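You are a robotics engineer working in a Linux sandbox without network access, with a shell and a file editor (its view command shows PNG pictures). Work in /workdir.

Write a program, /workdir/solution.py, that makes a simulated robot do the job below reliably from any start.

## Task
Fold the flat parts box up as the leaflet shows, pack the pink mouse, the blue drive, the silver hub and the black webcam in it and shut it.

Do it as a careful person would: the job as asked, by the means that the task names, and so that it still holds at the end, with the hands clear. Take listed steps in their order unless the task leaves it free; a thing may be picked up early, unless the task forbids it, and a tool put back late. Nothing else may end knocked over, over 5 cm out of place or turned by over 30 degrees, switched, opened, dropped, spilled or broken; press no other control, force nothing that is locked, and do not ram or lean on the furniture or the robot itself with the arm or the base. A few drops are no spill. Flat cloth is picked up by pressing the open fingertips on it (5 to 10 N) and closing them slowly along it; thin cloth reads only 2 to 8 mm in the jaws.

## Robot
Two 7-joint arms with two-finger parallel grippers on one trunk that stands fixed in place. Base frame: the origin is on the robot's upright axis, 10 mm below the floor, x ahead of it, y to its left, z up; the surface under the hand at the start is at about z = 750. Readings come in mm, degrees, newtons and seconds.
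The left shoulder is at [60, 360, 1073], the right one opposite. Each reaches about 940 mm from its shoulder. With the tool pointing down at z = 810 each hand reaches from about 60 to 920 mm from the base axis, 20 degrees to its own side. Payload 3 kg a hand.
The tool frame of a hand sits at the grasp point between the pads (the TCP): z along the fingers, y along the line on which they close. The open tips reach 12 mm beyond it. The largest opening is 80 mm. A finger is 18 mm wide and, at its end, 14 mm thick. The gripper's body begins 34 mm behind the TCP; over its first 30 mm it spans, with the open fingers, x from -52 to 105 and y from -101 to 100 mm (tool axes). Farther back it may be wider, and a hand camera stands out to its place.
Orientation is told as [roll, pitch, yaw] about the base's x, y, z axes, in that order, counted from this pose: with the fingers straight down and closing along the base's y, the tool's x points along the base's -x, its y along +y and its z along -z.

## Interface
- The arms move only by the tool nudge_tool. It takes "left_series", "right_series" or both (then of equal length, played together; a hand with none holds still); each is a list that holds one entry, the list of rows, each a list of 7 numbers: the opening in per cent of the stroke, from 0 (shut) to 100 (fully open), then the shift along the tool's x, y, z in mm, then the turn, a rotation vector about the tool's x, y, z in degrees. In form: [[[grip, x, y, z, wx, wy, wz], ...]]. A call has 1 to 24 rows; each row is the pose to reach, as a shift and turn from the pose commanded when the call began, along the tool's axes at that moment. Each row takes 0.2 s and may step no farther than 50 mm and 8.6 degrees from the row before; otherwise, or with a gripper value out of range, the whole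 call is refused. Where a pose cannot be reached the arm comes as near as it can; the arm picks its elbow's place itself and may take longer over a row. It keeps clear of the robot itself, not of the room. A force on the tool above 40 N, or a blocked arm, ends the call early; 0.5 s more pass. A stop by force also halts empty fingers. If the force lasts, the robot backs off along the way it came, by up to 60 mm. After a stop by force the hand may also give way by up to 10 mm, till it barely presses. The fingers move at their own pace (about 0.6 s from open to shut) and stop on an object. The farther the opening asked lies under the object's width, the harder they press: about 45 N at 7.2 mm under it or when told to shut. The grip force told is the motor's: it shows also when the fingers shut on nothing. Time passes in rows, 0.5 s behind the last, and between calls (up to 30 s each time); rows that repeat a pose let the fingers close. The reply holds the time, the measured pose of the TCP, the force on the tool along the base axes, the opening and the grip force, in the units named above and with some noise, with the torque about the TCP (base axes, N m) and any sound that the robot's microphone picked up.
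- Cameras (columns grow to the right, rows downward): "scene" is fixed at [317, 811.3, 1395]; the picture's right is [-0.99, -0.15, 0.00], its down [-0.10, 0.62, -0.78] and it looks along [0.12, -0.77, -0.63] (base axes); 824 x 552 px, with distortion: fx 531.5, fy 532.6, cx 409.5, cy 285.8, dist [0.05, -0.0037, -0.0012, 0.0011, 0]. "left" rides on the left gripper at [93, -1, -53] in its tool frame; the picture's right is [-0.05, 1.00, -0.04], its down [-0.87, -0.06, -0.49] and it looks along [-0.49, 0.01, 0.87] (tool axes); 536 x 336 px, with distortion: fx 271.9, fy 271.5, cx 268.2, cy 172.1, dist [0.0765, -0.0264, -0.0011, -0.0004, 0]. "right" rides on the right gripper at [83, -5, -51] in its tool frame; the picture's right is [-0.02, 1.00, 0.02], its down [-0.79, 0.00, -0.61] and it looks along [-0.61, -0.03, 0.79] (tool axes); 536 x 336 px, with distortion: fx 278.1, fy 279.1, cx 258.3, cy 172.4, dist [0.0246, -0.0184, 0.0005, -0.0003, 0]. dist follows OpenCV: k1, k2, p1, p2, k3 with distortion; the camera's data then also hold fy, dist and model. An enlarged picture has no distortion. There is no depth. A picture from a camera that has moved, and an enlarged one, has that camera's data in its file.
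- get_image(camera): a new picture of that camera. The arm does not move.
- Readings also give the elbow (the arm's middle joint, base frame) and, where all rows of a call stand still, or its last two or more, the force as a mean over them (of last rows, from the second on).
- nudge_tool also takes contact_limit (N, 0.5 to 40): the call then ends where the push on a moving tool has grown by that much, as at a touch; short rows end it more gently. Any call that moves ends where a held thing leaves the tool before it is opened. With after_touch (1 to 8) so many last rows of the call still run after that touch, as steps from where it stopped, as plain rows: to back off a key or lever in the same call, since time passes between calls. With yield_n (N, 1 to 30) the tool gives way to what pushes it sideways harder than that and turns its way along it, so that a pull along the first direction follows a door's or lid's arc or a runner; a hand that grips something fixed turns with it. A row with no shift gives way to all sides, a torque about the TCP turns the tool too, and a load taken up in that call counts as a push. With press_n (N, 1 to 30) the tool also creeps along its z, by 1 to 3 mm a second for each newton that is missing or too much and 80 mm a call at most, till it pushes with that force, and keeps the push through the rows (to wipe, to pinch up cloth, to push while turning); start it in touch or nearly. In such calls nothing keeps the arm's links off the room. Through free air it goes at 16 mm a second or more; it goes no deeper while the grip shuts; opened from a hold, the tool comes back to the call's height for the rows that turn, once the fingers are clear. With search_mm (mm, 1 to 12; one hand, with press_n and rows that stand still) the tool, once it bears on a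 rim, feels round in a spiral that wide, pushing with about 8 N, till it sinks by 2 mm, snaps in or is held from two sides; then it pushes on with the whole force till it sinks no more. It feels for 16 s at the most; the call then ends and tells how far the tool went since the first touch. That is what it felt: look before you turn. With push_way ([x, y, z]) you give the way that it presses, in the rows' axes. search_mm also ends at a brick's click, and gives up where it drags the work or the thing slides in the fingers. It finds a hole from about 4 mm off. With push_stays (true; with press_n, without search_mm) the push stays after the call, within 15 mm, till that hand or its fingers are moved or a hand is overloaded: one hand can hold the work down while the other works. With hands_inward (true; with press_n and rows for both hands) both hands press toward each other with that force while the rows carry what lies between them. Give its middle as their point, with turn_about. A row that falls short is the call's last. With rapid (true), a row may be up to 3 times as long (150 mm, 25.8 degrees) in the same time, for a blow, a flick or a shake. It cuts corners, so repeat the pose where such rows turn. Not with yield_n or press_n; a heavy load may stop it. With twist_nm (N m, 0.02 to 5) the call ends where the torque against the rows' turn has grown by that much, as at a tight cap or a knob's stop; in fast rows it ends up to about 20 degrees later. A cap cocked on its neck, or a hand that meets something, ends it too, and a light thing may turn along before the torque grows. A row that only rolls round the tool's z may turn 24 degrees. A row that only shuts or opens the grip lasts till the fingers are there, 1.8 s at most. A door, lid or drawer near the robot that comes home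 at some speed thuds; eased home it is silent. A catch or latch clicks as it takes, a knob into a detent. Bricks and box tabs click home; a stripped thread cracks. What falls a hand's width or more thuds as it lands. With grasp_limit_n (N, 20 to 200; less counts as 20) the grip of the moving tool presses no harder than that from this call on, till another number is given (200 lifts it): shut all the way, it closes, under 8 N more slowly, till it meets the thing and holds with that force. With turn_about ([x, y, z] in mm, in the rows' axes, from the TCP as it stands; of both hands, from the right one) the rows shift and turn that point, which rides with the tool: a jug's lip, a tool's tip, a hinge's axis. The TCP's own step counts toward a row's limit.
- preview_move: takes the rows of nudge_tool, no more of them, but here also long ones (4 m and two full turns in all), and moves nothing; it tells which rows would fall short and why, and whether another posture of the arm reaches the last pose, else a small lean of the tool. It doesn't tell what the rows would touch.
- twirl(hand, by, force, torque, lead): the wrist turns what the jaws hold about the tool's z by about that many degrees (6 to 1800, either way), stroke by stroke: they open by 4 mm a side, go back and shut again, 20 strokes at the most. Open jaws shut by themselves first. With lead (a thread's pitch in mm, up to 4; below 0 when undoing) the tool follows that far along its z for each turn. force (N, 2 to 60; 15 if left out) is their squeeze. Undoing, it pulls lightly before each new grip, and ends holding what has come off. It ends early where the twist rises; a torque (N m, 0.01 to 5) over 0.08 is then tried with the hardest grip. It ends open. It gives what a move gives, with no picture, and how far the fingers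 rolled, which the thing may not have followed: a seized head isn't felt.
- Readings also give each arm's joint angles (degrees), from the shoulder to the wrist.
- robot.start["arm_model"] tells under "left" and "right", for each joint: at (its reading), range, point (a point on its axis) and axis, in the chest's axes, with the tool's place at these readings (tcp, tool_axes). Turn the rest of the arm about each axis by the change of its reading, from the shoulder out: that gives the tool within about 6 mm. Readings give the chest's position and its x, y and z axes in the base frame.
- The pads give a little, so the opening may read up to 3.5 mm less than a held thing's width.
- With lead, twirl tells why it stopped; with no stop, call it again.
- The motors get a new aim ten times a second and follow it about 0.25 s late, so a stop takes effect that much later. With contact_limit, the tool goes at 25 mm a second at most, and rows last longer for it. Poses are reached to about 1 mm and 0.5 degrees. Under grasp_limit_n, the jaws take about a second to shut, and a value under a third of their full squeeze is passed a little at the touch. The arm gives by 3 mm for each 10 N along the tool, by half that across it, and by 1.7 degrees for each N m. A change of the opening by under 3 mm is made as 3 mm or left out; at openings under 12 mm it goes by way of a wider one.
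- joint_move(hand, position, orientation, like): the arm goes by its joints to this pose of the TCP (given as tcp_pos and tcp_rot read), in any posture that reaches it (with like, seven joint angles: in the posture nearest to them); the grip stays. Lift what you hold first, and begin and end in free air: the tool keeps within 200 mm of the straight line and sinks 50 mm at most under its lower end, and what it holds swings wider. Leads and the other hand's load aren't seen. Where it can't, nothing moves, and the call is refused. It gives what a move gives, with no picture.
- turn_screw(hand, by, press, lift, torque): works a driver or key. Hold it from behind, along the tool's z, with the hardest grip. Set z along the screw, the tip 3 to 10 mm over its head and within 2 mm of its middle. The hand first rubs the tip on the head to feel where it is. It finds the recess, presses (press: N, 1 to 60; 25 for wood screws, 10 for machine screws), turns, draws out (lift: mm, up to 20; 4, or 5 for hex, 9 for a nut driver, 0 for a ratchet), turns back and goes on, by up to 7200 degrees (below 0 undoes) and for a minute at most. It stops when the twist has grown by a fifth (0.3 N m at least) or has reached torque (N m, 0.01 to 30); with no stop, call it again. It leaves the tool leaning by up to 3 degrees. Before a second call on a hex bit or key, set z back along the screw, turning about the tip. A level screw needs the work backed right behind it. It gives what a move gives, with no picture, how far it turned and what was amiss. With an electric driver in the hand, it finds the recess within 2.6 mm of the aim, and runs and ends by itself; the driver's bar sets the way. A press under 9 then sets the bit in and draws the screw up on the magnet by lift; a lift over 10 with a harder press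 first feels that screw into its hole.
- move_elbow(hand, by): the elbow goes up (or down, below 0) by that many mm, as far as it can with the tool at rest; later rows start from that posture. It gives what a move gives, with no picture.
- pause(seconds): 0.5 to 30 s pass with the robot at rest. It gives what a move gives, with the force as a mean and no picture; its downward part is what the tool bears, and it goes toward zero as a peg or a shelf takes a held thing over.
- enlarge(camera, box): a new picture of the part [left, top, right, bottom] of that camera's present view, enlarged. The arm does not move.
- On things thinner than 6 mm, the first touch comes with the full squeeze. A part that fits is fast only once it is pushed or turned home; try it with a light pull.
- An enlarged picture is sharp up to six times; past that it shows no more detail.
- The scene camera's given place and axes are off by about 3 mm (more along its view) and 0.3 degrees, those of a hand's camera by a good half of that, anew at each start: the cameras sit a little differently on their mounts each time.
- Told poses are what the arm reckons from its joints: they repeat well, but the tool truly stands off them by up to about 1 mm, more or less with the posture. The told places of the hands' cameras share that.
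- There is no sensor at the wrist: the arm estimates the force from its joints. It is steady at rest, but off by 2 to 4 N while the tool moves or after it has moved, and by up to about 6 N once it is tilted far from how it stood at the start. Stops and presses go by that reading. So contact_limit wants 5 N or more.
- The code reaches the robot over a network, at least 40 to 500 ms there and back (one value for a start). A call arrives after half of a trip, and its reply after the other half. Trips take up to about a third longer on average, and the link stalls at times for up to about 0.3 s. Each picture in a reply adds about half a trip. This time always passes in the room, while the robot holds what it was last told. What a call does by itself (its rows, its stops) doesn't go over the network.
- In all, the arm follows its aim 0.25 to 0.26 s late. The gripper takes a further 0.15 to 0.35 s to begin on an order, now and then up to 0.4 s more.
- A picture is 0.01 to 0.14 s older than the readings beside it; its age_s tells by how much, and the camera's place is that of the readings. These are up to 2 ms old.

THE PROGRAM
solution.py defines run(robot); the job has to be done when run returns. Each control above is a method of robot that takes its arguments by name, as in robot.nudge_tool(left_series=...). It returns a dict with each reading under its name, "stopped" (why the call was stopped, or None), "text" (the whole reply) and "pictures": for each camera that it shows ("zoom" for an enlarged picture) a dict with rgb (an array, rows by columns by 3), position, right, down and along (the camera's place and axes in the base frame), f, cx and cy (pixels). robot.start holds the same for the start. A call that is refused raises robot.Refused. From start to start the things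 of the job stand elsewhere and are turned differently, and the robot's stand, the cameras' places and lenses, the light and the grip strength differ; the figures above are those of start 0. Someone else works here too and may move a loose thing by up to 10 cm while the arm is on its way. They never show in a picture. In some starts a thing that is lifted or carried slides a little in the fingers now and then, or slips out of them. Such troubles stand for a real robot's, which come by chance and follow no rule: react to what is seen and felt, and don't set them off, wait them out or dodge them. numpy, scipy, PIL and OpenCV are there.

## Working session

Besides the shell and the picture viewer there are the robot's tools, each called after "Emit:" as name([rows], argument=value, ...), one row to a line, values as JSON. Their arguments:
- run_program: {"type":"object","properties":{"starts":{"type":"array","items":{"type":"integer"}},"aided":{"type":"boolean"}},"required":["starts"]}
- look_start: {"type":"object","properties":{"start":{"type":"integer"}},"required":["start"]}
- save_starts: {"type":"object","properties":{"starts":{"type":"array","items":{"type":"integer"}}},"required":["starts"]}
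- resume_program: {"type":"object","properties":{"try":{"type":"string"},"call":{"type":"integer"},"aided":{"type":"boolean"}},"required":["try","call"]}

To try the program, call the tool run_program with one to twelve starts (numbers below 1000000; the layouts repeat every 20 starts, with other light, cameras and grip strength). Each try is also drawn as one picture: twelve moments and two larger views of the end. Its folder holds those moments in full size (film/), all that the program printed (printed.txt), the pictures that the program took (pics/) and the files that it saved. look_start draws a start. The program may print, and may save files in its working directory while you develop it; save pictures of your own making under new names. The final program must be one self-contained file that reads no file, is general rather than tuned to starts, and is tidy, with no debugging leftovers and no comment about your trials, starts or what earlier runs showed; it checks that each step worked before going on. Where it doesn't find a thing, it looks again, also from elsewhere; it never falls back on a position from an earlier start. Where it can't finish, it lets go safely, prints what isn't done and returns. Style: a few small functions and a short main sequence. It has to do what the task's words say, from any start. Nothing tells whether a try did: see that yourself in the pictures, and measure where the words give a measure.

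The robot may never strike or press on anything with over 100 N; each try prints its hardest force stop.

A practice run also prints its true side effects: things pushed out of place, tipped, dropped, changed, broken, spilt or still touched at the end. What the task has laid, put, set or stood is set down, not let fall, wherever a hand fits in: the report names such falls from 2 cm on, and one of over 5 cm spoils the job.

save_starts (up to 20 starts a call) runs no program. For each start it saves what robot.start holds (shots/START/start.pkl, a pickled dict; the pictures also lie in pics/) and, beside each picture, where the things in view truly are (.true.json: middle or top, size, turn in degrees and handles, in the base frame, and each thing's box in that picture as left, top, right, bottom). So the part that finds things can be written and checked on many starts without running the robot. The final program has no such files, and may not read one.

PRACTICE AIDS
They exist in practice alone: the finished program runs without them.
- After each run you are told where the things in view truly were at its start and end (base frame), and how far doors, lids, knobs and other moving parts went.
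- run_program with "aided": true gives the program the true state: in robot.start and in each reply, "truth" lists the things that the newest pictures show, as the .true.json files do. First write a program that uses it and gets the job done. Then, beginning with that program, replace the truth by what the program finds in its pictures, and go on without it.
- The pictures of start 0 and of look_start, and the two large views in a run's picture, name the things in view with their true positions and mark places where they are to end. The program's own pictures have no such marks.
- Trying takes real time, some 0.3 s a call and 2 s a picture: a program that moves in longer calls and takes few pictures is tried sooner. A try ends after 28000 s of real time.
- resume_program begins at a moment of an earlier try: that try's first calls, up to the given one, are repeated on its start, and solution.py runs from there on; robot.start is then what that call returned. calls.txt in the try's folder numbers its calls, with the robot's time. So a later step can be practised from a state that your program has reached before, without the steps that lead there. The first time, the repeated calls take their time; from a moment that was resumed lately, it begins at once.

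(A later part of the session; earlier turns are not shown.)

Emit:
run_program(starts=[60,62,64,66,69,72,73,75,77,78,79,56], aided=true)

```text
start 60: the program ran to its end; ended at 1561 s after 1020 calls; force stops 8, the hardest at 58 N; side effects: none; picture: runs/115_start60/film.png
truly, at the start (base frame, mm): flat parts box middle [424.0, 130.0, 751.0], turned -9.0 degrees; pink mouse middle [537.0, -290.0, 766.0], turned 94.0 degrees; flat parts box inside top [424.0, 132.0, 753.0], turned -9.0 degrees; blue drive middle [433.0, -289.0, 758.0], turned -172.0 degrees; silver hub middle [449.0, -140.0, 758.0], turned -151.0 degrees; black webcam middle [539.0, -172.0, 763.0], turned -101.0 degrees; flat parts box right back ear middle [563.0, 213.0, 751.0], turned to 0.0 degrees (shut 90.0, open 0.0); flat parts box right side middle [547.0, 111.0, 751.0], turned to 0.0 degrees (shut 90.0, open 0.0); flat parts box right lid wing middle [569.0, 316.0, 751.0], turned to 0.0 degrees (shut 90.0, open 0.0); box leaflet middle [754.0, 41.0, 882.0], turned -108.0 degrees; flat parts box back wall middle [440.0, 233.0, 751.0], turned to -0.0 degrees (shut 90.0, open 0.0); flat parts box inner wall middle [400.0, -23.0, 751.0], turned to 0.0 degrees (shut 90.0, open 0.0); flat parts box lid middle [456.0, 331.0, 751.0], turned to 0.0 degrees (shut 90.0, open 0.0); flat parts box wall top middle [404.0, 2.0, 751.0], turned to -0.0 degrees (shut 90.0, open 0.0); flat parts box right front ear middle [530.0, 5.0, 751.0], turned to -0.0 degrees (shut 90.0, open 0.0); flat parts box front wall middle [408.0, 27.0, 751.0], turned to -0.0 degrees (shut 90.0, open 0.0)
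truly, at the end (base frame, mm): flat parts box middle [479.0, 156.0, 751.0], turned -19.0 degrees; pink mouse middle [424.0, 154.0, 769.0], turned 25.0 degrees; flat parts box inside top [479.0, 158.0, 753.0], turned -19.0 degrees; blue drive middle [475.0, 207.0, 761.0], turned 162.0 degrees; silver hub middle [540.0, 159.0, 761.0], turned -82.0 degrees; black webcam middle [492.0, 123.0, 766.0], turned -65.0 degrees; flat parts box lid flap middle [527.0, 294.0, 938.0], turned to 36.9 degrees (shut 90.0, open 0.0); flat parts box lid middle [524.0, 286.0, 847.0], turned to 50.1 degrees (shut 90.0, open 0.0); flat parts box wall top middle [453.0, 82.0, 796.0], turned to 90.5 degrees (shut 90.0, open 0.0); flat parts box right lid wing middle [610.0, 239.0, 854.0], turned to 88.7 degrees (shut 90.0, open 0.0); flat parts box left lid wing middle [426.0, 303.0, 854.0], turned to 87.5 degrees (shut 90.0, open 0.0); flat parts box inner wall middle [454.0, 86.0, 774.0], turned to 88.6 degrees (shut 90.0, open 0.0); flat parts box front wall middle [452.0, 79.0, 774.0], turned to 89.3 degrees (shut 90.0, open 0.0); flat parts box right back ear middle [577.0, 206.0, 774.0], turned to 88.3 degrees (shut 90.0, open 0.0); flat parts box left back ear middle [433.0, 257.0, 774.0], turned to 86.7 degrees (shut 90.0, open 0.0); flat parts box right side middle [575.0, 123.0, 774.0], turned to 89.3 degrees (shut 90.0, open 0.0)
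truly, parts that move: flat parts box right back ear turns from 90 (shut) to 0 (open) degrees: 0 at the start, -78.8 to 162.6 on the way, 88.3 at the end; flat parts box right side turns from 90 (shut) to 0 (open) degrees: 0 at the start, 0 to 162.6 on the way, 89.3 at the end; flat parts box right lid wing turns from 90 (shut) to 0 (open) degrees: 0 at the start, 0 to 163 on the way, 88.7 at the end; flat parts box back wall turns from 90 (shut) to 0 (open) degrees: -0 at the start, -1.5 to 90.6 on the way, 51.9 at the end; flat parts box inner wall turns from 90 (shut) to 0 (open) degrees: 0 at the start, 0 to 108.3 on the way, 88.6 at the end; flat parts box lid turns from 90 (shut) to 0 (open) degrees: 0 at the start, -2.7 to 93.3 on the way, 50.1 at the end; flat parts box wall top turns from 90 (shut) to 0 (open) degrees: -0 at the start, -0 to 98.1 on the way, 90.5 at the end; flat parts box right front ear turns from 90 (shut) to 0 (open) degrees: -0 at the start, -78.2 to 137.5 on the way, 89.6 at the end
@28 crease_panel rs rs=68 e1:0,1:5,0:17,1:35,1:68 #46 roll_edge 40 N  R 
@371 roll_front_w fw=89 iw=99 rfe=90 wt=80 e2 #401 rock_home slip 
@481 crease_panel rw bw=11 rw=93 e2:1,2:1,2:17,2:41,3:93 #497 roll_edge 44 N  R 
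@578 crease_panel lw lw=91 e2:1,4:17,3:18,3rw-10:18,2rw-9:40,2lw+9:91 #636 roll_edge 50 N  R #656 roll_edge 47 N  R 
@693 crease_panel f f=63 e1:1,1:1,4:16,2:22,2:22,1:44,2:63 #776 roll_edge 49 N  R 
@923 shut bw=52 f=37 lbe=97 lw=88 l=50 rw=89 e1,1rw-12l-59f+19,1l-11f+61,1l-10f+61,1l-9f+61 R(the lid springs back) #982 swing_lid 47 N  R #1000 swing_lid 54 N  R #1018 swing_lid 58 N  R FAIL the left arm stopped in row 24 (left hand): the force on the tool pass
@1020 end

start 62: the program ran to its end; ended at 1911 s after 987 calls; force stops 4, the hardest at 51 N; side effects: sp box on the floor; picture: runs/115_start62/film.png
truly, at the start (base frame, mm): flat parts box middle [616.0, 100.0, 738.0], turned 21.0 degrees; pink mouse middle [461.0, -157.0, 752.0], turned -139.0 degrees; flat parts box inside top [616.0, 102.0, 740.0], turned 21.0 degrees; blue drive middle [570.0, -201.0, 745.0], turned -138.0 degrees; silver hub middle [607.0, -281.0, 745.0], turned -22.0 degrees; black webcam middle [425.0, -291.0, 750.0], turned -49.0 degrees; flat parts box back wall middle [580.0, 198.0, 738.0], turned to -0.0 degrees (shut 90.0, open 0.0); flat parts box front wall middle [653.0, 2.0, 738.0], turned to -0.0 degrees (shut 90.0, open 0.0); flat parts box right side middle [733.0, 144.0, 738.0], turned to 0.0 degrees (shut 90.0, open 0.0); flat parts box left side middle [500.0, 56.0, 738.0], turned to 0.0 degrees (shut 90.0, open 0.0); flat parts box wall top middle [662.0, -22.0, 738.0], turned to -0.0 degrees (shut 90.0, open 0.0); flat parts box right back ear middle [696.0, 241.0, 738.0], turned to 0.0 degrees (shut 90.0, open 0.0); flat parts box right front ear middle [770.0, 44.0, 738.0], turned to -0.0 degrees (shut 90.0, open 0.0); flat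 parts box inner wall middle [671.0, -46.0, 738.0], turned to 0.0 degrees (shut 90.0, open 0.0); flat parts box left back ear middle [464.0, 153.0, 738.0], turned to 0.0 degrees (shut 90.0, open 0.0); flat parts box left front ear middle [538.0, -44.0, 738.0], turned to -0.0 degrees (shut 90.0, open 0.0)
truly, at the end (base frame, mm): flat parts box middle [430.0, 141.0, -2.0], turned 167.0 degrees; pink mouse middle [461.0, -157.0, 752.0], turned -139.0 degrees; flat parts box inside top [430.0, 140.0, 0.0], turned 167.0 degrees; blue drive middle [570.0, -201.0, 745.0], turned -138.0 degrees; silver hub middle [607.0, -281.0, 745.0], turned -22.0 degrees; black webcam middle [425.0, -291.0, 750.0], turned -49.0 degrees
truly, parts that move: flat parts box back wall turns from 90 (shut) to 0 (open) degrees: -0 at the start, -1.4 to 80.4 on the way, 13.3 at the end; flat parts box front wall turns from 90 (shut) to 0 (open) degrees: -0 at the start, -0.2 to 90.7 on the way, 89.4 at the end; flat parts box right side turns from 90 (shut) to 0 (open) degrees: 0 at the start, 0 to 162.8 on the way, 90.4 at the end; flat parts box left side turns from 90 (shut) to 0 (open) degrees: 0 at the start, 0 to 159.2 on the way, 90.3 at the end; flat parts box wall top turns from 90 (shut) to 0 (open) degrees: -0 at the start, -0 to 98.3 on the way, 88.3 at the end; flat parts box right back ear turns from 90 (shut) to 0 (open) degrees: 0 at the start, -78.8 to 162.6 on the way, 87.5 at the end; flat parts box right front ear turns from 90 (shut) to 0 (open) degrees: -0 at the start, -78.7 to 138.4 on the way, 89.6 at the end; flat parts box inner wall turns from 90 (shut) to 0 (open) degrees: 0 at the start, 0 to 108.4 on the way, 90.7 at the end
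@26 crease_panel rs rs=63 e2:0,1:0,2:10,3!:15,2:15,1:24,1:36,2:36,2:63 #162 roll_edge 51 N  R 
@209 lift_left_si ls=46 e1,2,1 R( left side is not in the fingers) #241 take_hold slip 
@571 crease_panel rw bw=11 rw=96 e3:1,2:1,2:0,3:1,2:15,2:27,1:28,1rw-5:96 #700 roll_edge 43 N  R 
@741 crease_panel lw e2:0,1:1,3:1,2!:1,2:1,39!:-1 #805 roll_edge 40 N  R #822 roll_edge 40 N  R R(the box is nowhere to be seen) R(the box is nowhere to be seen) R(the box is nowhere to be seen) R(the box is nowhere to be seen) R(the box is nowhere to be seen) R(the box is nowhere to be seen) R(the box is nowhere to be seen) R(the box is nowhere to be seen) R(no hand finds room) R(no hand finds room) R(no hand finds 
@987 end

start 64: the program ran to its end; ended at 1578 s after 937 calls; force stops 4, the hardest at 46 N; side effects: none; picture: runs/115_start64/film.png
truly, at the start (base frame, mm): flat parts box middle [688.0, 201.0, 740.0], turned -8.0 degrees; pink mouse middle [567.0, -206.0, 755.0], turned 26.0 degrees; flat parts box inside top [688.0, 202.0, 742.0], turned -8.0 degrees; blue drive middle [813.0, -132.0, 747.0], turned 157.0 degrees; silver hub middle [558.0, -102.0, 748.0], turned -19.0 degrees; black webcam middle [678.0, -19.0, 751.0], turned -13.0 degrees; flat parts box left side middle [565.0, 218.0, 740.0], turned to 0.0 degrees (shut 90.0, open 0.0); flat parts box left back ear middle [580.0, 321.0, 740.0], turned to 0.0 degrees (shut 90.0, open 0.0); flat parts box back wall middle [703.0, 304.0, 740.0], turned to -0.0 degrees (shut 90.0, open 0.0); flat parts box left front ear middle [550.0, 112.0, 740.0], turned to -0.0 degrees (shut 90.0, open 0.0); flat parts box left lid wing middle [604.0, 421.0, 740.0], turned to 0.0 degrees (shut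 90.0, open 0.0); flat parts box front wall middle [673.0, 97.0, 740.0], turned to -0.0 degrees (shut 90.0, open 0.0); flat parts box wall top middle [669.0, 72.0, 740.0], turned to -0.0 degrees (shut 90.0, open 0.0); flat parts box lid middle [717.0, 402.0, 740.0], turned to 0.0 degrees (shut 90.0, open 0.0); flat parts box inner wall middle [666.0, 47.0, 740.0], turned to 0.0 degrees (shut 90.0, open 0.0); flat parts box right side middle [811.0, 183.0, 740.0], turned to 0.0 degrees (shut 90.0, open 0.0)
truly, at the end (base frame, mm): flat parts box inside top [601.0, 123.0, 742.0], turned -16.0 degrees
truly, parts that move: flat parts box left side turns from 90 (shut) to 0 (open) degrees: 0 at the start, 0 to 159.6 on the way, 90.3 at the end; flat parts box left back ear turns from 90 (shut) to 0 (open) degrees: 0 at the start, -69.6 to 137.4 on the way, 89.4 at the end; flat parts box back wall turns from 90 (shut) to 0 (open) degrees: -0 at the start, -1.5 to 90.6 on the way, 87.4 at the end; flat parts box left front ear turns from 90 (shut) to 0 (open) degrees: -0 at the start, -65.5 to 167.3 on the way, 89.6 at the end; flat parts box left lid wing turns from 90 (shut) to 0 (open) degrees: 0 at the start, 0 to 164.1 on the way, 92.5 at the end; flat parts box front wall turns from 90 (shut) to 0 (open) degrees: -0 at the start, -0.2 to 90.7 on the way, 89.3 at the end; flat parts box wall top turns from 90 (shut) to 0 (open) degrees: -0 at the start, -0.1 to 98.1 on the way, 88.3 at the end; flat parts box lid turns from 90 (shut) to 0 (open) degrees: 0 at the start, -2.7 to 95.1 on the way, 95.1 at the end
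@35 crease_panel rs rs=73 e2:0,0:14,1:31,1:42,2:42,1:42,1:42,1:73 #102 roll_edge 46 N  R #120 roll_edge 43 N  R #138 roll_edge 41 N  R #155 roll_edge 40 N  R 
@850 pack bw ebw(-1,3,2),1!,pm>8(-4,1,-89),bd>6(-0,3,0),sh>13(-3,1,-1),bw>72(7,3,1),bw>6(0,2,1),1,pm(-2,0,-89),bd(-0,3,0),sh(-3,1,-1),bw(-3,4,1) R(no hand finds room) 
@893 shut bw=87 f=84 lbe=89 l=95 e1,2 
@937 end

start 66: the program ran to its end; ended at 664 s after 369 calls; force stops 1, the hardest at 46 N; side effects: sp box front is still touched; picture: runs/115_start66/film.png
truly, at the start (base frame, mm): flat parts box middle [587.0, 218.0, 747.0], turned -11.0 degrees; pink mouse middle [399.0, -247.0, 760.0], turned 4.0 degrees; flat parts box inside top [587.0, 219.0, 749.0], turned -11.0 degrees; blue drive middle [555.0, -117.0, 754.0], turned -115.0 degrees; silver hub middle [470.0, -36.0, 755.0], turned -119.0 degrees; black webcam middle [652.0, -151.0, 759.0], turned -47.0 degrees; flat parts box back wall middle [608.0, 320.0, 747.0], turned to -0.0 degrees (shut 90.0, open 0.0); flat parts box left back ear middle [486.0, 344.0, 747.0], turned to 0.0 degrees (shut 90.0, open 0.0); flat parts box left side middle [465.0, 242.0, 747.0], turned to 0.0 degrees (shut 90.0, open 0.0); flat parts box lid middle [627.0, 417.0, 747.0], turned to 0.0 degrees (shut 90.0, open 0.0); flat parts box left lid wing middle [516.0, 442.0, 747.0], turned to 0.0 degrees (shut 90.0, open 0.0); flat parts box right back ear middle [729.0, 295.0, 747.0], turned to 0.0 degrees (shut 90.0, open 0.0); flat parts box right side middle [709.0, 193.0, 747.0], turned to 0.0 degrees (shut 90.0, open 0.0); flat parts box front wall middle [567.0, 115.0, 747.0], turned to -0.0 degrees (shut 90.0, open 0.0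); flat parts box right lid wing middle [740.0, 397.0, 747.0], turned to 0.0 degrees (shut 90.0, open 0.0); flat parts box left front ear middle [444.0, 138.0, 747.0], turned to -0.0 degrees (shut 90.0, open 0.0)
truly, at the end (base frame, mm): flat parts box middle [544.0, 219.0, 748.0], turned -3.0 degrees; flat parts box inside top [544.0, 220.0, 750.0], turned -3.0 degrees; silver hub middle [470.0, -36.0, 755.0], turned -119.0 degrees; black webcam middle [652.0, -151.0, 759.0], turned -47.0 degrees; flat parts box wall top middle [538.0, 89.0, 747.0], turned to 1.2 degrees (shut 90.0, open 0.0); flat parts box front wall middle [539.0, 115.0, 747.0], turned to 0.5 degrees (shut 90.0, open 0.0); flat parts box inner wall middle [537.0, 63.0, 748.0], turned to 1.2 degrees (shut 90.0, open 0.0); flat parts box left front ear middle [454.0, 128.0, 775.0], turned to 54.9 degrees (shut 90.0, open 0.0); flat parts box right front ear middle [613.0, 135.0, 770.0], turned to 86.4 degrees (shut 90.0, open 0.0); flat parts box right side middle [646.0, 214.0, 771.0], turned to 90.2 degrees (shut 90.0, open 0.0); flat parts box left side middle [437.0, 224.0, 770.0], turned to 73.5 degrees (shut 90.0, open 0.0); flat parts box right back ear middle [624.0, 294.0, 771.0], turned to 88.3 degrees (shut 90.0, open 0.0); flat parts box left back ear middle [465.0, 302.0, 777.0], turned to 86.5 degrees (shut 90.0, open 0.0); flat parts box back wall middle [549.0, 323.0, 749.0], turned to -0.8 degrees (shut 90.0, open 0.0); flat parts box right lid wing middle [668.0, 419.0, 748.0], turned to 1.3 degrees (shut 90.0, open 0.0); box leaflet middle [887.0, 33.0, 879.0], turned -105.0 degrees
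truly, parts that move: flat parts box back wall turns from 90 (shut) to 0 (open) degrees: -0 at the start, -1.5 to 2.6 on the way, -0.8 at the end; flat parts box left back ear turns from 90 (shut) to 0 (open) degrees: 0 at the start, -67.5 to 139.1 on the way, 86.5 at the end; flat parts box left side turns from 90 (shut) to 0 (open) degrees: 0 at the start, 0 to 159.2 on the way, 73.5 at the end; flat parts box lid turns from 90 (shut) to 0 (open) degrees: 0 at the start, -0.5 to 9.8 on the way, -0.5 at the end; flat parts box left lid wing turns from 90 (shut) to 0 (open) degrees: 0 at the start, 0 to 0.5 on the way, 0.5 at the end; flat parts box right back ear turns from 90 (shut) to 0 (open) degrees: 0 at the start, -78.8 to 162.7 on the way, 88.3 at the end; flat parts box right side turns from 90 (shut) to 0 (open) degrees: 0 at the start, 0 to 163.1 on the way, 90.2 at the end; flat parts box front wall turns from 90 (shut) to 0 (open) degrees: -0 at the start, -0.4 to 47.9 on the way, 0.5 at the end
@28 crease_panel rs rs=69 e2:0,0:14,1:31,1!:42,1:42,2:69 #91 roll_edge 46 N  R 
@202 flatten_side rs rbe=-40 rfe=-40 rs=94 e1,1 #227 rise right hand out of reach, approached as f 
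@343 raise_front_ ls=74 rs=90 e1 #360 raise_fro the arm was blocked (hand on the other a R #362 rise right hand out of reach, approached as f #364 rise right hand out of reach, approached as f R(the right arm does not reach) #365 rise right hand out of reach, approached as f #366 rise right hand out of reach, approached as f R(the right arm does not reach) #367 rise right hand out of reach, approached as f #368 rise 
@369 end

start 69: the program ran to its end; ended at 630 s after 364 calls; force stops 0; side effects: none; picture: runs/115_start69/film.png
truly, at the start (base frame, mm): flat parts box middle [434.0, 261.0, 733.0], turned 21.0 degrees; pink mouse middle [483.0, -56.0, 747.0], turned 158.0 degrees; flat parts box inside top [434.0, 263.0, 734.0], turned 21.0 degrees; blue drive middle [576.0, -207.0, 739.0], turned -40.0 degrees; silver hub middle [363.0, -105.0, 740.0], turned 102.0 degrees; black webcam middle [345.0, 20.0, 745.0], turned 89.0 degrees; flat parts box right side middle [550.0, 306.0, 733.0], turned to 0.0 degrees (shut 90.0, open 0.0); flat parts box back wall middle [397.0, 359.0, 733.0], turned to -0.0 degrees (shut 90.0, open 0.0); flat parts box right back ear middle [513.0, 402.0, 733.0], turned to 0.0 degrees (shut 90.0, open 0.0); flat parts box front wall middle [471.0, 164.0, 733.0], turned to -0.0 degrees (shut 90.0, open 0.0); flat parts box right front ear middle [588.0, 206.0, 733.0], turned to -0.0 degrees (shut 90.0, open 0.0); flat parts box wall top middle [481.0, 140.0, 733.0], turned to -0.0 degrees (shut 90.0, open 0.0); flat parts box left side middle [318.0, 217.0, 733.0], turned to 0.0 degrees (shut 90.0, open 0.0); flat parts box inner wall middle [490.0, 116.0, 733.0], turned to 0.0 degrees (shut 90.0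, open 0.0); flat parts box left back ear middle [282.0, 314.0, 733.0], turned to 0.0 degrees (shut 90.0, open 0.0); flat parts box lid middle [362.0, 451.0, 733.0], turned to -0.0 degrees (shut 90.0, open 0.0)
truly, at the end (base frame, mm): flat parts box middle [440.0, 275.0, 733.0], turned 8.0 degrees; pink mouse middle [483.0, -56.0, 747.0], turned 158.0 degrees; flat parts box inside top [440.0, 277.0, 734.0], turned 8.0 degrees; blue drive middle [576.0, -207.0, 739.0], turned -40.0 degrees; silver hub middle [363.0, -105.0, 740.0], turned 102.0 degrees; black webcam middle [345.0, 20.0, 745.0], turned 89.0 degrees; flat parts box left front ear middle [379.0, 187.0, 755.0], turned to 88.6 degrees (shut 90.0, open 0.0); flat parts box left side middle [340.0, 261.0, 755.0], turned to 90.0 degrees (shut 90.0, open 0.0); flat parts box left back ear middle [355.0, 340.0, 755.0], turned to 94.6 degrees (shut 90.0, open 0.0); flat parts box front wall middle [455.0, 172.0, 733.0], turned to 0.0 degrees (shut 90.0, open 0.0); flat parts box wall top middle [458.0, 146.0, 733.0], turned to 0.2 degrees (shut 90.0, open 0.0); flat parts box inner wall middle [462.0, 121.0, 733.0], turned to 0.1 degrees (shut 90.0, open 0.0); flat parts box right front ear middle [524.0, 206.0, 755.0], turned to 86.3 degrees (shut 90.0, open 0.0); flat parts box back wall middle [426.0, 378.0, 733.0], turned to -0.0 degrees (shut 90.0, open 0.0); flat parts box right side middle [541.0, 289.0, 755.0], turned to 90.1 degrees (shut 90.0, open 0.0); flat parts box right back ear middle [543.0, 389.0, 755.0], turned to -37.9 degrees (shut 90.0, open 0.0)
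truly, parts that move: flat parts box right side turns from 90 (shut) to 0 (open) degrees: 0 at the start, 0 to 162.8 on the way, 90.1 at the end; flat parts box back wall turns from 90 (shut) to 0 (open) degrees: -0 at the start, -0.1 to 2.6 on the way, -0 at the end; flat parts box right back ear turns from 90 (shut) to 0 (open) degrees: 0 at the start, -78.3 to 0 on the way, -37.9 at the end; flat parts box front wall turns from 90 (shut) to 0 (open) degrees: -0 at the start, -0.1 to 0.3 on the way, 0 at the end; flat parts box right front ear turns from 90 (shut) to 0 (open) degrees: -0 at the start, -78 to 136.9 on the way, 86.3 at the end; flat parts box wall top turns from 90 (shut) to 0 (open) degrees: -0 at the start, -0 to 0.2 on the way, 0.2 at the end; flat parts box left side turns from 90 (shut) to 0 (open) degrees: 0 at the start, 0 to 159.3 on the way, 90 at the end; flat parts box inner wall turns from 90 (shut) to 0 (open) degrees: 0 at the start, 0 to 0.1 on the way, 0.1 at the end
@271 fold_ear lbe lbe=95 ls=90 e1,2,2,3 R(ound no way there; nothing moved) R(ound no way there; nothing moved) R(ound no way there; nothing moved) R(ound no way there; nothing moved) FAIL the right arm finds no way: it found no way there; nothing moved
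@364 end

start 72: the program ran to its end; ended at 173 s after 108 calls; force stops 3, the hardest at 79 N; side effects: none; picture: runs/115_start72/film.png
truly, at the start (base frame, mm): flat parts box middle [391.0, 219.0, 740.0], turned 3.0 degrees; pink mouse middle [449.0, -101.0, 755.0], turned -125.0 degrees; flat parts box inside top [391.0, 221.0, 741.0], turned 3.0 degrees; blue drive middle [458.0, -7.0, 747.0], turned -22.0 degrees; silver hub middle [618.0, -48.0, 747.0], turned -4.0 degrees; black webcam middle [589.0, 109.0, 752.0], turned 20.0 degrees; flat parts box right lid wing middle [495.0, 430.0, 740.0], turned to 0.0 degrees (shut 90.0, open 0.0); flat parts box right back ear middle [510.0, 328.0, 740.0], turned to 0.0 degrees (shut 90.0, open 0.0); box leaflet middle [767.0, 303.0, 871.0], turned -76.0 degrees; flat parts box lid middle [381.0, 422.0, 740.0], turned to 0.0 degrees (shut 90.0, open 0.0); flat parts box lid flap middle [377.0, 516.0, 740.0], turned to 0.0 degrees (shut 90.0, open 0.0); flat parts box back wall middle [386.0, 323.0, 740.0], turned to -0.0 degrees (shut 90.0, open 0.0); flat parts box right side middle [515.0, 225.0, 740.0], turned to 0.0 degrees (shut 90.0, open 0.0); flat parts box left lid wing middle [267.0, 420.0, 740.0], turned to 0.0 degrees (shut 90.0, open 0.0)
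truly, at the end (base frame, mm): flat parts box middle [328.0, 231.0, 740.0], turned -4.0 degrees; pink mouse middle [449.0, -101.0, 755.0], turned -125.0 degrees; flat parts box inside top [328.0, 232.0, 742.0], turned -4.0 degrees; blue drive middle [458.0, -7.0, 747.0], turned -22.0 degrees; silver hub middle [618.0, -48.0, 747.0], turned -4.0 degrees; black webcam middle [589.0, 109.0, 752.0], turned 20.0 degrees; flat parts box right side middle [451.0, 221.0, 744.0], turned to 10.1 degrees (shut 90.0, open 0.0); flat parts box right front ear middle [443.0, 115.0, 744.0], turned to -0.0 degrees (shut 90.0, open 0.0); flat parts box right back ear middle [459.0, 325.0, 744.0], turned to 0.0 degrees (shut 90.0, open 0.0); flat parts box front wall middle [320.0, 127.0, 740.0], turned to 0.0 degrees (shut 90.0, open 0.0); flat parts box wall top middle [318.0, 101.0, 740.0], turned to -0.0 degrees (shut 90.0, open 0.0); flat parts box inner wall middle [316.0, 75.0, 740.0], turned to -0.0 degrees (shut 90.0, open 0.0); flat parts box back wall middle [336.0, 335.0, 740.0], turned to -0.0 degrees (shut 90.0, open 0.0); flat parts box right lid wing middle [457.0, 428.0, 740.0], turned to 0.0 degrees (shut 90.0, open 0.0); flat parts box left side middle [204.0, 240.0, 740.0], turned to 0.1 degrees (shut 90.0, open 0.0); flat parts box left front ear middle [196.0, 133.0, 740.0], turned to 0.0 degrees (shut 90.0, open 0.0)
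truly, parts that move: flat parts box right lid wing turns from 90 (shut) to 0 (open) degrees: 0 at the start, 0 to 0 on the way, 0 at the end; flat parts box right back ear turns from 90 (shut) to 0 (open) degrees: 0 at the start, 0 to 0 on the way, 0 at the end; flat parts box lid turns from 90 (shut) to 0 (open) degrees: 0 at the start, 0 to 0 on the way, -0 at the end; flat parts box lid flap turns from 90 (shut) to 0 (open) degrees: 0 at the start, 0 to 0 on the way, 0 at the end; flat parts box back wall turns from 90 (shut) to 0 (open) degrees: -0 at the start, -0 to -0 on the way, -0 at the end; flat parts box right side turns from 90 (shut) to 0 (open) degrees: 0 at the start, 0 to 18.2 on the way, 10.1 at the end; flat parts box left lid wing turns from 90 (shut) to 0 (open) degrees: 0 at the start, 0 to 0 on the way, 0 at the end; flat parts box left back ear turns from 90 (shut) to 0 (open) degrees: 0 at the start, 0 to 0 on the way, 0 at the end
@28 crease_panel rs rs=10 e2:0,1:3,2!:4,2:4,2:8,3!:10 #45 roll_edge 55 N  R #61 roll_edge 64 N  R #103 roll_edge 79 N  R R(no hand finds room) R(no hand finds room) R(no hand finds room) R(no hand finds room) R(no hand finds room) R(no hand finds room) R(no hand finds room) R(no hand finds room) R(no hand finds room) R(no hand finds room) R(no hand finds room) R(no hand finds room) R(no hand finds room) R(no hand fin
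@108 end

start 73: the program ran to its end; ended at 1359 s after 832 calls; force stops 0; side effects: none; picture: runs/115_start73/film.png
truly, at the start (base frame, mm): flat parts box middle [526.0, 210.0, 736.0], turned 0.0 degrees; pink mouse middle [547.0, -215.0, 749.0], turned -137.0 degrees; flat parts box inside top [526.0, 211.0, 737.0], turned 0.0 degrees; blue drive middle [591.0, -71.0, 743.0], turned 83.0 degrees; silver hub middle [462.0, -30.0, 743.0], turned -172.0 degrees; black webcam middle [462.0, -137.0, 747.0], turned 110.0 degrees; flat parts box left side middle [402.0, 210.0, 736.0], turned to 0.0 degrees (shut 90.0, open 0.0); flat parts box left back ear middle [402.0, 314.0, 736.0], turned to 0.0 degrees (shut 90.0, open 0.0); flat parts box back wall middle [526.0, 314.0, 736.0], turned to -0.0 degrees (shut 90.0, open 0.0); flat parts box left front ear middle [401.0, 103.0, 736.0], turned to -0.0 degrees (shut 90.0, open 0.0); flat parts box left lid wing middle [413.0, 416.0, 736.0], turned to 0.0 degrees (shut 90.0, open 0.0); flat parts box front wall middle [525.0, 105.0, 736.0], turned to -0.0 degrees (shut 90.0, open 0.0); flat parts box lid middle [527.0, 413.0, 736.0], turned to 0.0 degrees (shut 90.0, open 0.0); flat parts box wall top middle [525.0, 79.0, 736.0], turned to -0.0 degrees (shut 90.0, open 0.0); flat parts box right side middle [650.0, 209.0, 736.0], turned to 0.0 degrees (shut 90.0, open 0.0); flat parts box right back ear middle [650.0, 313.0, 736.0], turned to 0.0 degrees (shut 90.0, open 0.0)
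truly, at the end (base frame, mm): flat parts box inside top [509.0, 148.0, 737.0], turned -7.0 degrees; flat parts box back wall middle [519.0, 228.0, 758.0], turned to 87.4 degrees (shut 90.0, open 0.0); flat parts box left lid wing middle [413.0, 163.0, 760.0], turned to 92.0 degrees (shut 90.0, open 0.0); flat parts box lid middle [509.0, 153.0, 777.0], turned to 95.1 degrees (shut 90.0, open 0.0)
truly, parts that move: flat parts box left side turns from 90 (shut) to 0 (open) degrees: 0 at the start, 0 to 159.6 on the way, 89.9 at the end; flat parts box left back ear turns from 90 (shut) to 0 (open) degrees: 0 at the start, -69.6 to 139.3 on the way, 89.4 at the end; flat parts box back wall turns from 90 (shut) to 0 (open) degrees: -0 at the start, -1.5 to 90.6 on the way, 87.4 at the end; flat parts box left front ear turns from 90 (shut) to 0 (open) degrees: -0 at the start, -66 to 165.5 on the way, 89.6 at the end; flat parts box left lid wing turns from 90 (shut) to 0 (open) degrees: 0 at the start, 0 to 163.2 on the way, 92 at the end; flat parts box front wall turns from 90 (shut) to 0 (open) degrees: -0 at the start, -0.2 to 90.7 on the way, 89.3 at the end; flat parts box lid turns from 90 (shut) to 0 (open) degrees: 0 at the start, -2.9 to 95.1 on the way, 95.1 at the end; flat parts box wall top turns from 90 (shut) to 0 (open) degrees: -0 at the start, -0 to 98.1 on the way, 89.8 at the end
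@123 lift_left_si ls=46 e1,2 #132 take_hold slip 
@789 shut bw=87 f=84 lbe=89 l=95 e1,1 
@832 end

start 75: the program ran to its end; ended at 1740 s after 882 calls; force stops 3, the hardest at 47 N; side effects: none; picture: runs/115_start75/film.png
truly, at the start (base frame, mm): flat parts box middle [583.0, 200.0, 748.0], turned 56.0 degrees; pink mouse middle [664.0, -153.0, 760.0], turned 27.0 degrees; flat parts box inside top [581.0, 201.0, 749.0], turned 56.0 degrees; blue drive middle [748.0, -90.0, 755.0], turned -114.0 degrees; silver hub middle [642.0, -46.0, 756.0], turned 67.0 degrees; black webcam middle [508.0, -176.0, 759.0], turned 42.0 degrees; flat parts box right side middle [653.0, 302.0, 748.0], turned to -0.0 degrees (shut 90.0, open 0.0); flat parts box front wall middle [669.0, 141.0, 748.0], turned to -0.0 degrees (shut 90.0, open 0.0); flat parts box right front ear middle [741.0, 242.0, 748.0], turned to -0.0 degrees (shut 90.0, open 0.0); flat parts box right back ear middle [567.0, 361.0, 748.0], turned to 0.0 degrees (shut 90.0, open 0.0); flat parts box back wall middle [497.0, 259.0, 748.0], turned to -0.0 degrees (shut 90.0, open 0.0); flat parts box wall top middle [690.0, 126.0, 748.0], turned to -0.0 degrees (shut 90.0, open 0.0); flat parts box inner wall middle [711.0, 112.0, 748.0], turned to 0.0 degrees (shut 90.0, open 0.0); flat parts box left side middle [513.0, 97.0, 748.0], turned to 0.0 degrees (shut 90.0, open 0.0); box leaflet middle [904.0, 196.0, 879.0], turned -86.0 degrees; flat parts box left front ear middle [601.0, 37.0, 748.0], turned to 0.0 degrees (shut 90.0, open 0.0)
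truly, at the end (base frame, mm): flat parts box inside top [545.0, 150.0, 749.0], turned -4.0 degrees; flat parts box back wall middle [551.0, 230.0, 770.0], turned to 87.4 degrees (shut 90.0, open 0.0)
truly, parts that move: flat parts box right side turns from 90 (shut) to 0 (open) degrees: -0 at the start, -0 to 156.4 on the way, 90.3 at the end; flat parts box front wall turns from 90 (shut) to 0 (open) degrees: -0 at the start, -0 to 90.7 on the way, 89.4 at the end; flat parts box right front ear turns from 90 (shut) to 0 (open) degrees: -0 at the start, -52.8 to 139 on the way, 89.6 at the end; flat parts box right back ear turns from 90 (shut) to 0 (open) degrees: 0 at the start, -53.2 to 166.2 on the way, 89.4 at the end; flat parts box back wall turns from 90 (shut) to 0 (open) degrees: -0 at the start, -1.5 to 90.6 on the way, 87.4 at the end; flat parts box wall top turns from 90 (shut) to 0 (open) degrees: -0 at the start, -0 to 98.1 on the way, 89 at the end; flat parts box inner wall turns from 90 (shut) to 0 (open) degrees: 0 at the start, 0 to 110.7 on the way, 90.1 at the end; flat parts box left side turns from 90 (shut) to 0 (open) degrees: 0 at the start, 0 to 159.3 on the way, 90.4 at the end
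@28 crease_panel rs rs=67 e3:0,1:0,2:0,2:0,1:14,2:32,1:67 #44 roll_edge 40 N  R #61 roll_edge 42 N  R #77 roll_edge 47 N  R 
@172 lift_left_si ls=46 e1,1 #182 take_hold slip 
@839 shut bw=87 f=84 lbe=89 l=95 e0,1 
@882 end

start 77: the program ran to its end; ended at 1361 s after 843 calls; force stops 0; side effects: none; picture: runs/115_start77/film.png
truly, at the start (base frame, mm): flat parts box middle [518.0, 16.0, 740.0], turned -23.0 degrees; pink mouse middle [631.0, -185.0, 754.0], turned 101.0 degrees; flat parts box inside top [519.0, 18.0, 742.0], turned -23.0 degrees; blue drive middle [373.0, -175.0, 747.0], turned -147.0 degrees; silver hub middle [588.0, -366.0, 747.0], turned -155.0 degrees; black webcam middle [405.0, -311.0, 752.0], turned -49.0 degrees; flat parts box right side middle [633.0, -32.0, 740.0], turned to 0.0 degrees (shut 90.0, open 0.0); flat parts box back wall middle [558.0, 113.0, 740.0], turned to -0.0 degrees (shut 90.0, open 0.0); flat parts box right back ear middle [673.0, 64.0, 740.0], turned to 0.0 degrees (shut 90.0, open 0.0); flat parts box front wall middle [478.0, -80.0, 740.0], turned to -0.0 degrees (shut 90.0, open 0.0); flat parts box right front ear middle [591.0, -130.0, 740.0], turned to -0.0 degrees (shut 90.0, open 0.0); flat parts box wall top middle [468.0, -104.0, 740.0], turned to -0.0 degrees (shut 90.0, open 0.0); flat parts box left side middle [404.0, 64.0, 740.0], turned to 0.0 degrees (shut 90.0, open 0.0); flat parts box lid middle [597.0, 204.0, 740.0], turned to 0.0 degrees (shut 90.0, open 0.0); flat parts box right lid wing middle [703.0, 162.0, 740.0], turned to 0.0 degrees (shut 90.0, open 0.0); flat parts box inner wall middle [458.0, -127.0, 740.0], turned to 0.0 degrees (shut 90.0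, open 0.0)
truly, at the end (base frame, mm): flat parts box inside top [527.0, 139.0, 742.0], turned -10.0 degrees; flat parts box back wall middle [542.0, 219.0, 763.0], turned to 87.4 degrees (shut 90.0, open 0.0)
truly, parts that move: flat parts box right side turns from 90 (shut) to 0 (open) degrees: 0 at the start, 0 to 162.7 on the way, 90.4 at the end; flat parts box back wall turns from 90 (shut) to 0 (open) degrees: -0 at the start, -1.4 to 90.6 on the way, 87.4 at the end; flat parts box right back ear turns from 90 (shut) to 0 (open) degrees: 0 at the start, -77.2 to 167.1 on the way, 90 at the end; flat parts box front wall turns from 90 (shut) to 0 (open) degrees: -0 at the start, -0.2 to 91.5 on the way, 89.3 at the end; flat parts box right front ear turns from 90 (shut) to 0 (open) degrees: -0 at the start, -77 to 138.6 on the way, 89.6 at the end; flat parts box wall top turns from 90 (shut) to 0 (open) degrees: -0 at the start, -0 to 97.4 on the way, 88.9 at the end; flat parts box left side turns from 90 (shut) to 0 (open) degrees: 0 at the start, 0 to 158.9 on the way, 89.9 at the end; flat parts box lid turns from 90 (shut) to 0 (open) degrees: 0 at the start, -2.5 to 95.1 on the way, 95.1 at the end
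@353 roll_front_w fw=90 iw=99 lfe=90 ls=90 rfe=90 wt=80 e1 #383 rock_home slip 
@800 shut bw=87 f=84 lbe=89 l=95 e1ls-17lfe-33,2 
@843 end

start 78: the program ran to its end; ended at 1184 s after 680 calls; force stops 1, the hardest at 47 N; side effects: none; picture: runs/115_start78/film.png
truly, at the start (base frame, mm): flat parts box middle [489.0, 289.0, 749.0], turned 3.0 degrees; pink mouse middle [360.0, 57.0, 763.0], turned -171.0 degrees; flat parts box inside top [489.0, 291.0, 750.0], turned 3.0 degrees; blue drive middle [541.0, 39.0, 755.0], turned -10.0 degrees; silver hub middle [467.0, -138.0, 756.0], turned 119.0 degrees; black webcam middle [627.0, 33.0, 760.0], turned -67.0 degrees; flat parts box back wall middle [483.0, 394.0, 749.0], turned to -0.0 degrees (shut 90.0, open 0.0); flat parts box lid middle [478.0, 492.0, 749.0], turned to 0.0 degrees (shut 90.0, open 0.0); flat parts box left back ear middle [360.0, 386.0, 749.0], turned to 0.0 degrees (shut 90.0, open 0.0); flat parts box right back ear middle [607.0, 400.0, 749.0], turned to 0.0 degrees (shut 90.0, open 0.0); flat parts box left lid wing middle [364.0, 489.0, 749.0], turned to 0.0 degrees (shut 90.0, open 0.0); flat parts box right lid wing middle [592.0, 501.0, 749.0], turned to 0.0 degrees (shut 90.0, open 0.0); flat parts box left side middle [365.0, 283.0, 749.0], turned to 0.0 degrees (shut 90.0, open 0.0); box leaflet middle [808.0, 173.0, 880.0], turned -78.0 degrees; flat parts box right side middle [613.0, 296.0, 749.0], turned to 0.0 degrees (shut 90.0, open 0.0); flat parts box lid flap middle [473.0, 587.0, 749.0], turned to 0.0 degrees (shut 90.0, open 0.0)
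truly, at the end (base frame, mm): flat parts box middle [429.0, 217.0, 749.0], turned -7.0 degrees; pink mouse middle [360.0, 57.0, 763.0], turned -171.0 degrees; flat parts box inside top [429.0, 219.0, 750.0], turned -7.0 degrees; blue drive middle [541.0, 39.0, 755.0], turned -10.0 degrees; silver hub middle [467.0, -138.0, 756.0], turned 119.0 degrees; flat parts box lid flap middle [464.0, 503.0, 797.0], turned to 38.6 degrees (shut 90.0, open 0.0); flat parts box lid middle [453.0, 417.0, 770.0], turned to -1.0 degrees (shut 90.0, open 0.0); flat parts box left lid wing middle [358.0, 428.0, 788.0], turned to 92.2 degrees (shut 90.0, open 0.0); flat parts box right lid wing middle [549.0, 405.0, 788.0], turned to 92.6 degrees (shut 90.0, open 0.0); flat parts box back wall middle [442.0, 320.0, 753.0], turned to 10.9 degrees (shut 90.0, open 0.0); flat parts box left back ear middle [363.0, 305.0, 771.0], turned to 85.7 degrees (shut 90.0, open 0.0); flat parts box right back ear middle [514.0, 286.0, 771.0], turned to 88.1 degrees (shut 90.0, open 0.0); flat parts box left side middle [329.0, 229.0, 771.0], turned to 90.5 degrees (shut 90.0, open 0.0); flat parts box right side middle [530.0, 205.0, 771.0], turned to 90.5 degrees (shut 90.0, open 0.0); flat parts box wall top middle [420.0, 139.0, 794.0], turned to 87.6 degrees (shut 90.0, open 0.0); flat parts box inner wall middle [420.0, 143.0, 772.0], turned to 91.5 degrees (shut 90.0, open 0.0)
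truly, parts that move: flat parts box back wall turns from 90 (shut) to 0 (open) degrees: -0 at the start, -1.4 to 82.8 on the way, 10.9 at the end; flat parts box lid turns from 90 (shut) to 0 (open) degrees: 0 at the start, -1.8 to 10.6 on the way, -1 at the end; flat parts box left back ear turns from 90 (shut) to 0 (open) degrees: 0 at the start, -67.4 to 139.1 on the way, 85.7 at the end; flat parts box right back ear turns from 90 (shut) to 0 (open) degrees: 0 at the start, -77.7 to 167 on the way, 88.1 at the end; flat parts box left lid wing turns from 90 (shut) to 0 (open) degrees: 0 at the start, 0 to 160.9 on the way, 92.2 at the end; flat parts box right lid wing turns from 90 (shut) to 0 (open) degrees: 0 at the start, 0 to 161.5 on the way, 92.6 at the end; flat parts box left side turns from 90 (shut) to 0 (open) degrees: 0 at the start, 0 to 158.9 on the way, 90.5 at the end; flat parts box right side turns from 90 (shut) to 0 (open) degrees: 0 at the start, 0 to 162.7 on the way, 90.5 at the end
@134 lift_left_si ls=45 e1,1 #144 take_hold slip 
@639 crease_panel f f=39 e2:1,2:17 #679 roll_edge 47 N  R R(the left arm has no clear way) R(the left arm has no clear way) R(the left arm has no clear way) R(the left arm has no clear way) R(the left arm has no clear way) R(the left arm has no clear way) R(the left arm has no clear way) R(the left arm has no clear way) R(the left arm has no clear way) R(the left arm has no clear way) R(the left arm has no clear way)
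@680 end

start 79: the program ran to its end; ended at 646 s after 349 calls; force stops 1, the hardest at 45 N; side effects: sp box front is still touched; sp box roll is still touched; picture: runs/115_start79/film.png
truly, at the start (base frame, mm): flat parts box middle [489.0, 233.0, 746.0], turned -5.0 degrees; pink mouse middle [491.0, -108.0, 761.0], turned -3.0 degrees; flat parts box inside top [489.0, 235.0, 748.0], turned -5.0 degrees; blue drive middle [434.0, 4.0, 753.0], turned -40.0 degrees; silver hub middle [394.0, -79.0, 753.0], turned -39.0 degrees; black webcam middle [662.0, -43.0, 758.0], turned -126.0 degrees; flat parts box back wall middle [498.0, 337.0, 746.0], turned to -0.0 degrees (shut 90.0, open 0.0); flat parts box right back ear middle [622.0, 325.0, 746.0], turned to 0.0 degrees (shut 90.0, open 0.0); flat parts box right lid wing middle [621.0, 428.0, 746.0], turned to 0.0 degrees (shut 90.0, open 0.0); flat parts box lid middle [507.0, 436.0, 746.0], turned to 0.0 degrees (shut 90.0, open 0.0); flat parts box right side middle [613.0, 222.0, 746.0], turned to 0.0 degrees (shut 90.0, open 0.0); flat parts box lid flap middle [516.0, 530.0, 746.0], turned to 0.0 degrees (shut 90.0, open 0.0); flat parts box left back ear middle [375.0, 347.0, 746.0], turned to 0.0 degrees (shut 90.0, open 0.0); box leaflet middle [830.0, 300.0, 878.0], turned -91.0 degrees; flat parts box left lid wing middle [394.0, 449.0, 746.0], turned to 0.0 degrees (shut 90.0, open 0.0); flat parts box left side middle [365.0, 244.0, 746.0], turned to 0.0 degrees (shut 90.0, open 0.0)
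truly, at the end (base frame, mm): flat parts box middle [510.0, 248.0, 747.0], turned -1.0 degrees; pink mouse middle [491.0, -108.0, 761.0], turned -3.0 degrees; flat parts box inside top [511.0, 250.0, 749.0], turned -1.0 degrees; blue drive middle [434.0, 4.0, 753.0], turned -40.0 degrees; silver hub middle [394.0, -79.0, 753.0], turned -39.0 degrees; black webcam middle [662.0, -43.0, 758.0], turned -126.0 degrees; flat parts box wall top middle [508.0, 118.0, 747.0], turned to 1.1 degrees (shut 90.0, open 0.0); flat parts box front wall middle [508.0, 144.0, 746.0], turned to 0.6 degrees (shut 90.0, open 0.0); flat parts box inner wall middle [507.0, 92.0, 748.0], turned to 1.3 degrees (shut 90.0, open 0.0); flat parts box left front ear middle [436.0, 170.0, 769.0], turned to 87.6 degrees (shut 90.0, open 0.0); flat parts box right front ear middle [581.0, 166.0, 769.0], turned to 86.4 degrees (shut 90.0, open 0.0); flat parts box right side middle [612.0, 245.0, 770.0], turned to 90.7 degrees (shut 90.0, open 0.0); flat parts box left side middle [409.0, 250.0, 770.0], turned to 90.1 degrees (shut 90.0, open 0.0); flat parts box right back ear middle [588.0, 325.0, 770.0], turned to 88.6 degrees (shut 90.0, open 0.0); flat parts box left back ear middle [436.0, 329.0, 770.0], turned to 86.4 degrees (shut 90.0, open 0.0); flat parts box back wall middle [513.0, 352.0, 748.0], turned to -1.0 degrees (shut 90.0, open 0.0)
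truly, parts that move: flat parts box back wall turns from 90 (shut) to 0 (open) degrees: -0 at the start, -1.5 to 2.6 on the way, -1 at the end; flat parts box right back ear turns from 90 (shut) to 0 (open) degrees: 0 at the start, -78.8 to 163.4 on the way, 88.6 at the end; flat parts box right lid wing turns from 90 (shut) to 0 (open) degrees: 0 at the start, 0 to 1.4 on the way, 1.3 at the end; flat parts box lid turns from 90 (shut) to 0 (open) degrees: 0 at the start, 0 to 12 on the way, 0 at the end; flat parts box right side turns from 90 (shut) to 0 (open) degrees: 0 at the start, 0 to 163 on the way, 90.7 at the end; flat parts box lid flap turns from 90 (shut) to 0 (open) degrees: 0 at the start, 0 to 1.1 on the way, 1.1 at the end; flat parts box left back ear turns from 90 (shut) to 0 (open) degrees: 0 at the start, -71.9 to 136.9 on the way, 86.4 at the end; flat parts box left lid wing turns from 90 (shut) to 0 (open) degrees: 0 at the start, 0 to 1.2 on the way, 1.2 at the end
@323 raise_front_ rs=91 e0 #340 raise_fro 45 N  R #342 rise right hand out of reach, approached as f #344 rise right hand out of reach, approached as f R(the right arm does not reach) #345 rise right hand out of reach, approached as f #346 rise right hand out of reach, approached as f R(the right arm does not reach) #347 rise right hand out of reach, approached as f #348 rise right hand out of reach, approached as f 
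@349 end

start 56: the program ran to its end; ended at 1436 s after 918 calls; force stops 5, the hardest at 55 N; side effects: none; picture: runs/115_start56/film.png
truly, at the start (base frame, mm): flat parts box middle [560.0, 222.0, 746.0], turned 36.0 degrees; pink mouse middle [633.0, -204.0, 759.0], turned -68.0 degrees; flat parts box inside top [559.0, 223.0, 747.0], turned 36.0 degrees; blue drive middle [522.0, -35.0, 753.0], turned -16.0 degrees; silver hub middle [666.0, -88.0, 754.0], turned 84.0 degrees; black webcam middle [490.0, -149.0, 757.0], turned -169.0 degrees; flat parts box right back ear middle [601.0, 378.0, 746.0], turned to 0.0 degrees (shut 90.0, open 0.0); flat parts box back wall middle [500.0, 307.0, 746.0], turned to -0.0 degrees (shut 90.0, open 0.0); flat parts box right side middle [661.0, 294.0, 746.0], turned to 0.0 degrees (shut 90.0, open 0.0); flat parts box right lid wing middle [533.0, 456.0, 746.0], turned to 0.0 degrees (shut 90.0, open 0.0); flat parts box lid middle [442.0, 387.0, 746.0], turned to 0.0 degrees (shut 90.0, open 0.0); flat parts box left back ear middle [399.0, 234.0, 746.0], turned to 0.0 degrees (shut 90.0, open 0.0); flat parts box front wall middle [621.0, 137.0, 746.0], turned to -0.0 degrees (shut 90.0, open 0.0); flat parts box right front ear middle [723.0, 207.0, 746.0], turned to -0.0 degrees (shut 90.0, open 0.0); flat parts box left side middle [459.0, 150.0, 746.0], turned to 0.0 degrees (shut 90.0, open 0.0); flat parts box left lid wing middle [347.0, 323.0, 746.0], turned to 0.0 degrees (shut 90.0, open 0.0)
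truly, at the end (base frame, mm): flat parts box middle [505.0, 157.0, 746.0], turned -4.0 degrees; pink mouse middle [454.0, 140.0, 762.0], turned -137.0 degrees; flat parts box inside top [505.0, 158.0, 747.0], turned -4.0 degrees; blue drive middle [487.0, 202.0, 756.0], turned -2.0 degrees; silver hub middle [562.0, 177.0, 757.0], turned 114.0 degrees; black webcam middle [526.0, 130.0, 760.0], turned 131.0 degrees; flat parts box lid flap middle [514.0, 288.0, 933.0], turned to 51.1 degrees (shut 90.0, open 0.0); flat parts box lid middle [514.0, 288.0, 845.0], turned to 50.7 degrees (shut 90.0, open 0.0); flat parts box right lid wing middle [611.0, 266.0, 850.0], turned to 85.4 degrees (shut 90.0, open 0.0); flat parts box wall top middle [500.0, 78.0, 791.0], turned to 88.6 degrees (shut 90.0, open 0.0); flat parts box left lid wing middle [415.0, 278.0, 850.0], turned to 86.2 degrees (shut 90.0, open 0.0); flat parts box inner wall middle [501.0, 82.0, 769.0], turned to 90.5 degrees (shut 90.0, open 0.0); flat parts box front wall middle [500.0, 75.0, 769.0], turned to 89.3 degrees (shut 90.0, open 0.0); flat parts box right back ear middle [587.0, 231.0, 769.0], turned to 88.0 degrees (shut 90.0, open 0.0); flat parts box left back ear middle [434.0, 241.0, 769.0], turned to 87.0 degrees (shut 90.0, open 0.0); flat parts box right side middle [607.0, 150.0, 769.0], turned to 89.2 degrees (shut 90.0, open 0.0)
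truly, parts that move: flat parts box right back ear turns from 90 (shut) to 0 (open) degrees: 0 at the start, -73.8 to 165.3 on the way, 88 at the end; flat parts box back wall turns from 90 (shut) to 0 (open) degrees: -0 at the start, -1.4 to 90.6 on the way, 54.2 at the end; flat parts box right side turns from 90 (shut) to 0 (open) degrees: 0 at the start, 0 to 162 on the way, 89.2 at the end; flat parts box right lid wing turns from 90 (shut) to 0 (open) degrees: 0 at the start, 0 to 156.8 on the way, 85.4 at the end; flat parts box lid turns from 90 (shut) to 0 (open) degrees: 0 at the start, -3 to 93.9 on the way, 50.7 at the end; flat parts box left back ear turns from 90 (shut) to 0 (open) degrees: 0 at the start, -71.7 to 139.9 on the way, 87 at the end; flat parts box front wall turns from 90 (shut) to 0 (open) degrees: -0 at the start, -0 to 90.7 on the way, 89.3 at the end; flat parts box right front ear turns from 90 (shut) to 0 (open) degrees: -0 at the start, -73.6 to 140.8 on the way, 89.6 at the end
@26 crease_panel rs rs=59 e4rs-7:0,2:0,2:13,2:14,1:30,2:59 #39 roll_edge 40 N  R #76 roll_edge 40 N  R 
@148 lift_left_si ls=46 e2,1 #158 take_hold slip 
@821 shut bw=54 f=51 lbe=101 lw=86 l=51 e2,1l-43f+18,1f+47,1l-31f+47,1l-32f+47 R(the lid springs back) #880 swing_lid 55 N  R #898 swing_lid 48 N  R #916 swing_lid 48 N  R FAIL the left arm stopped in row 23 (left hand): the force on the tool pass
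@918 end
```

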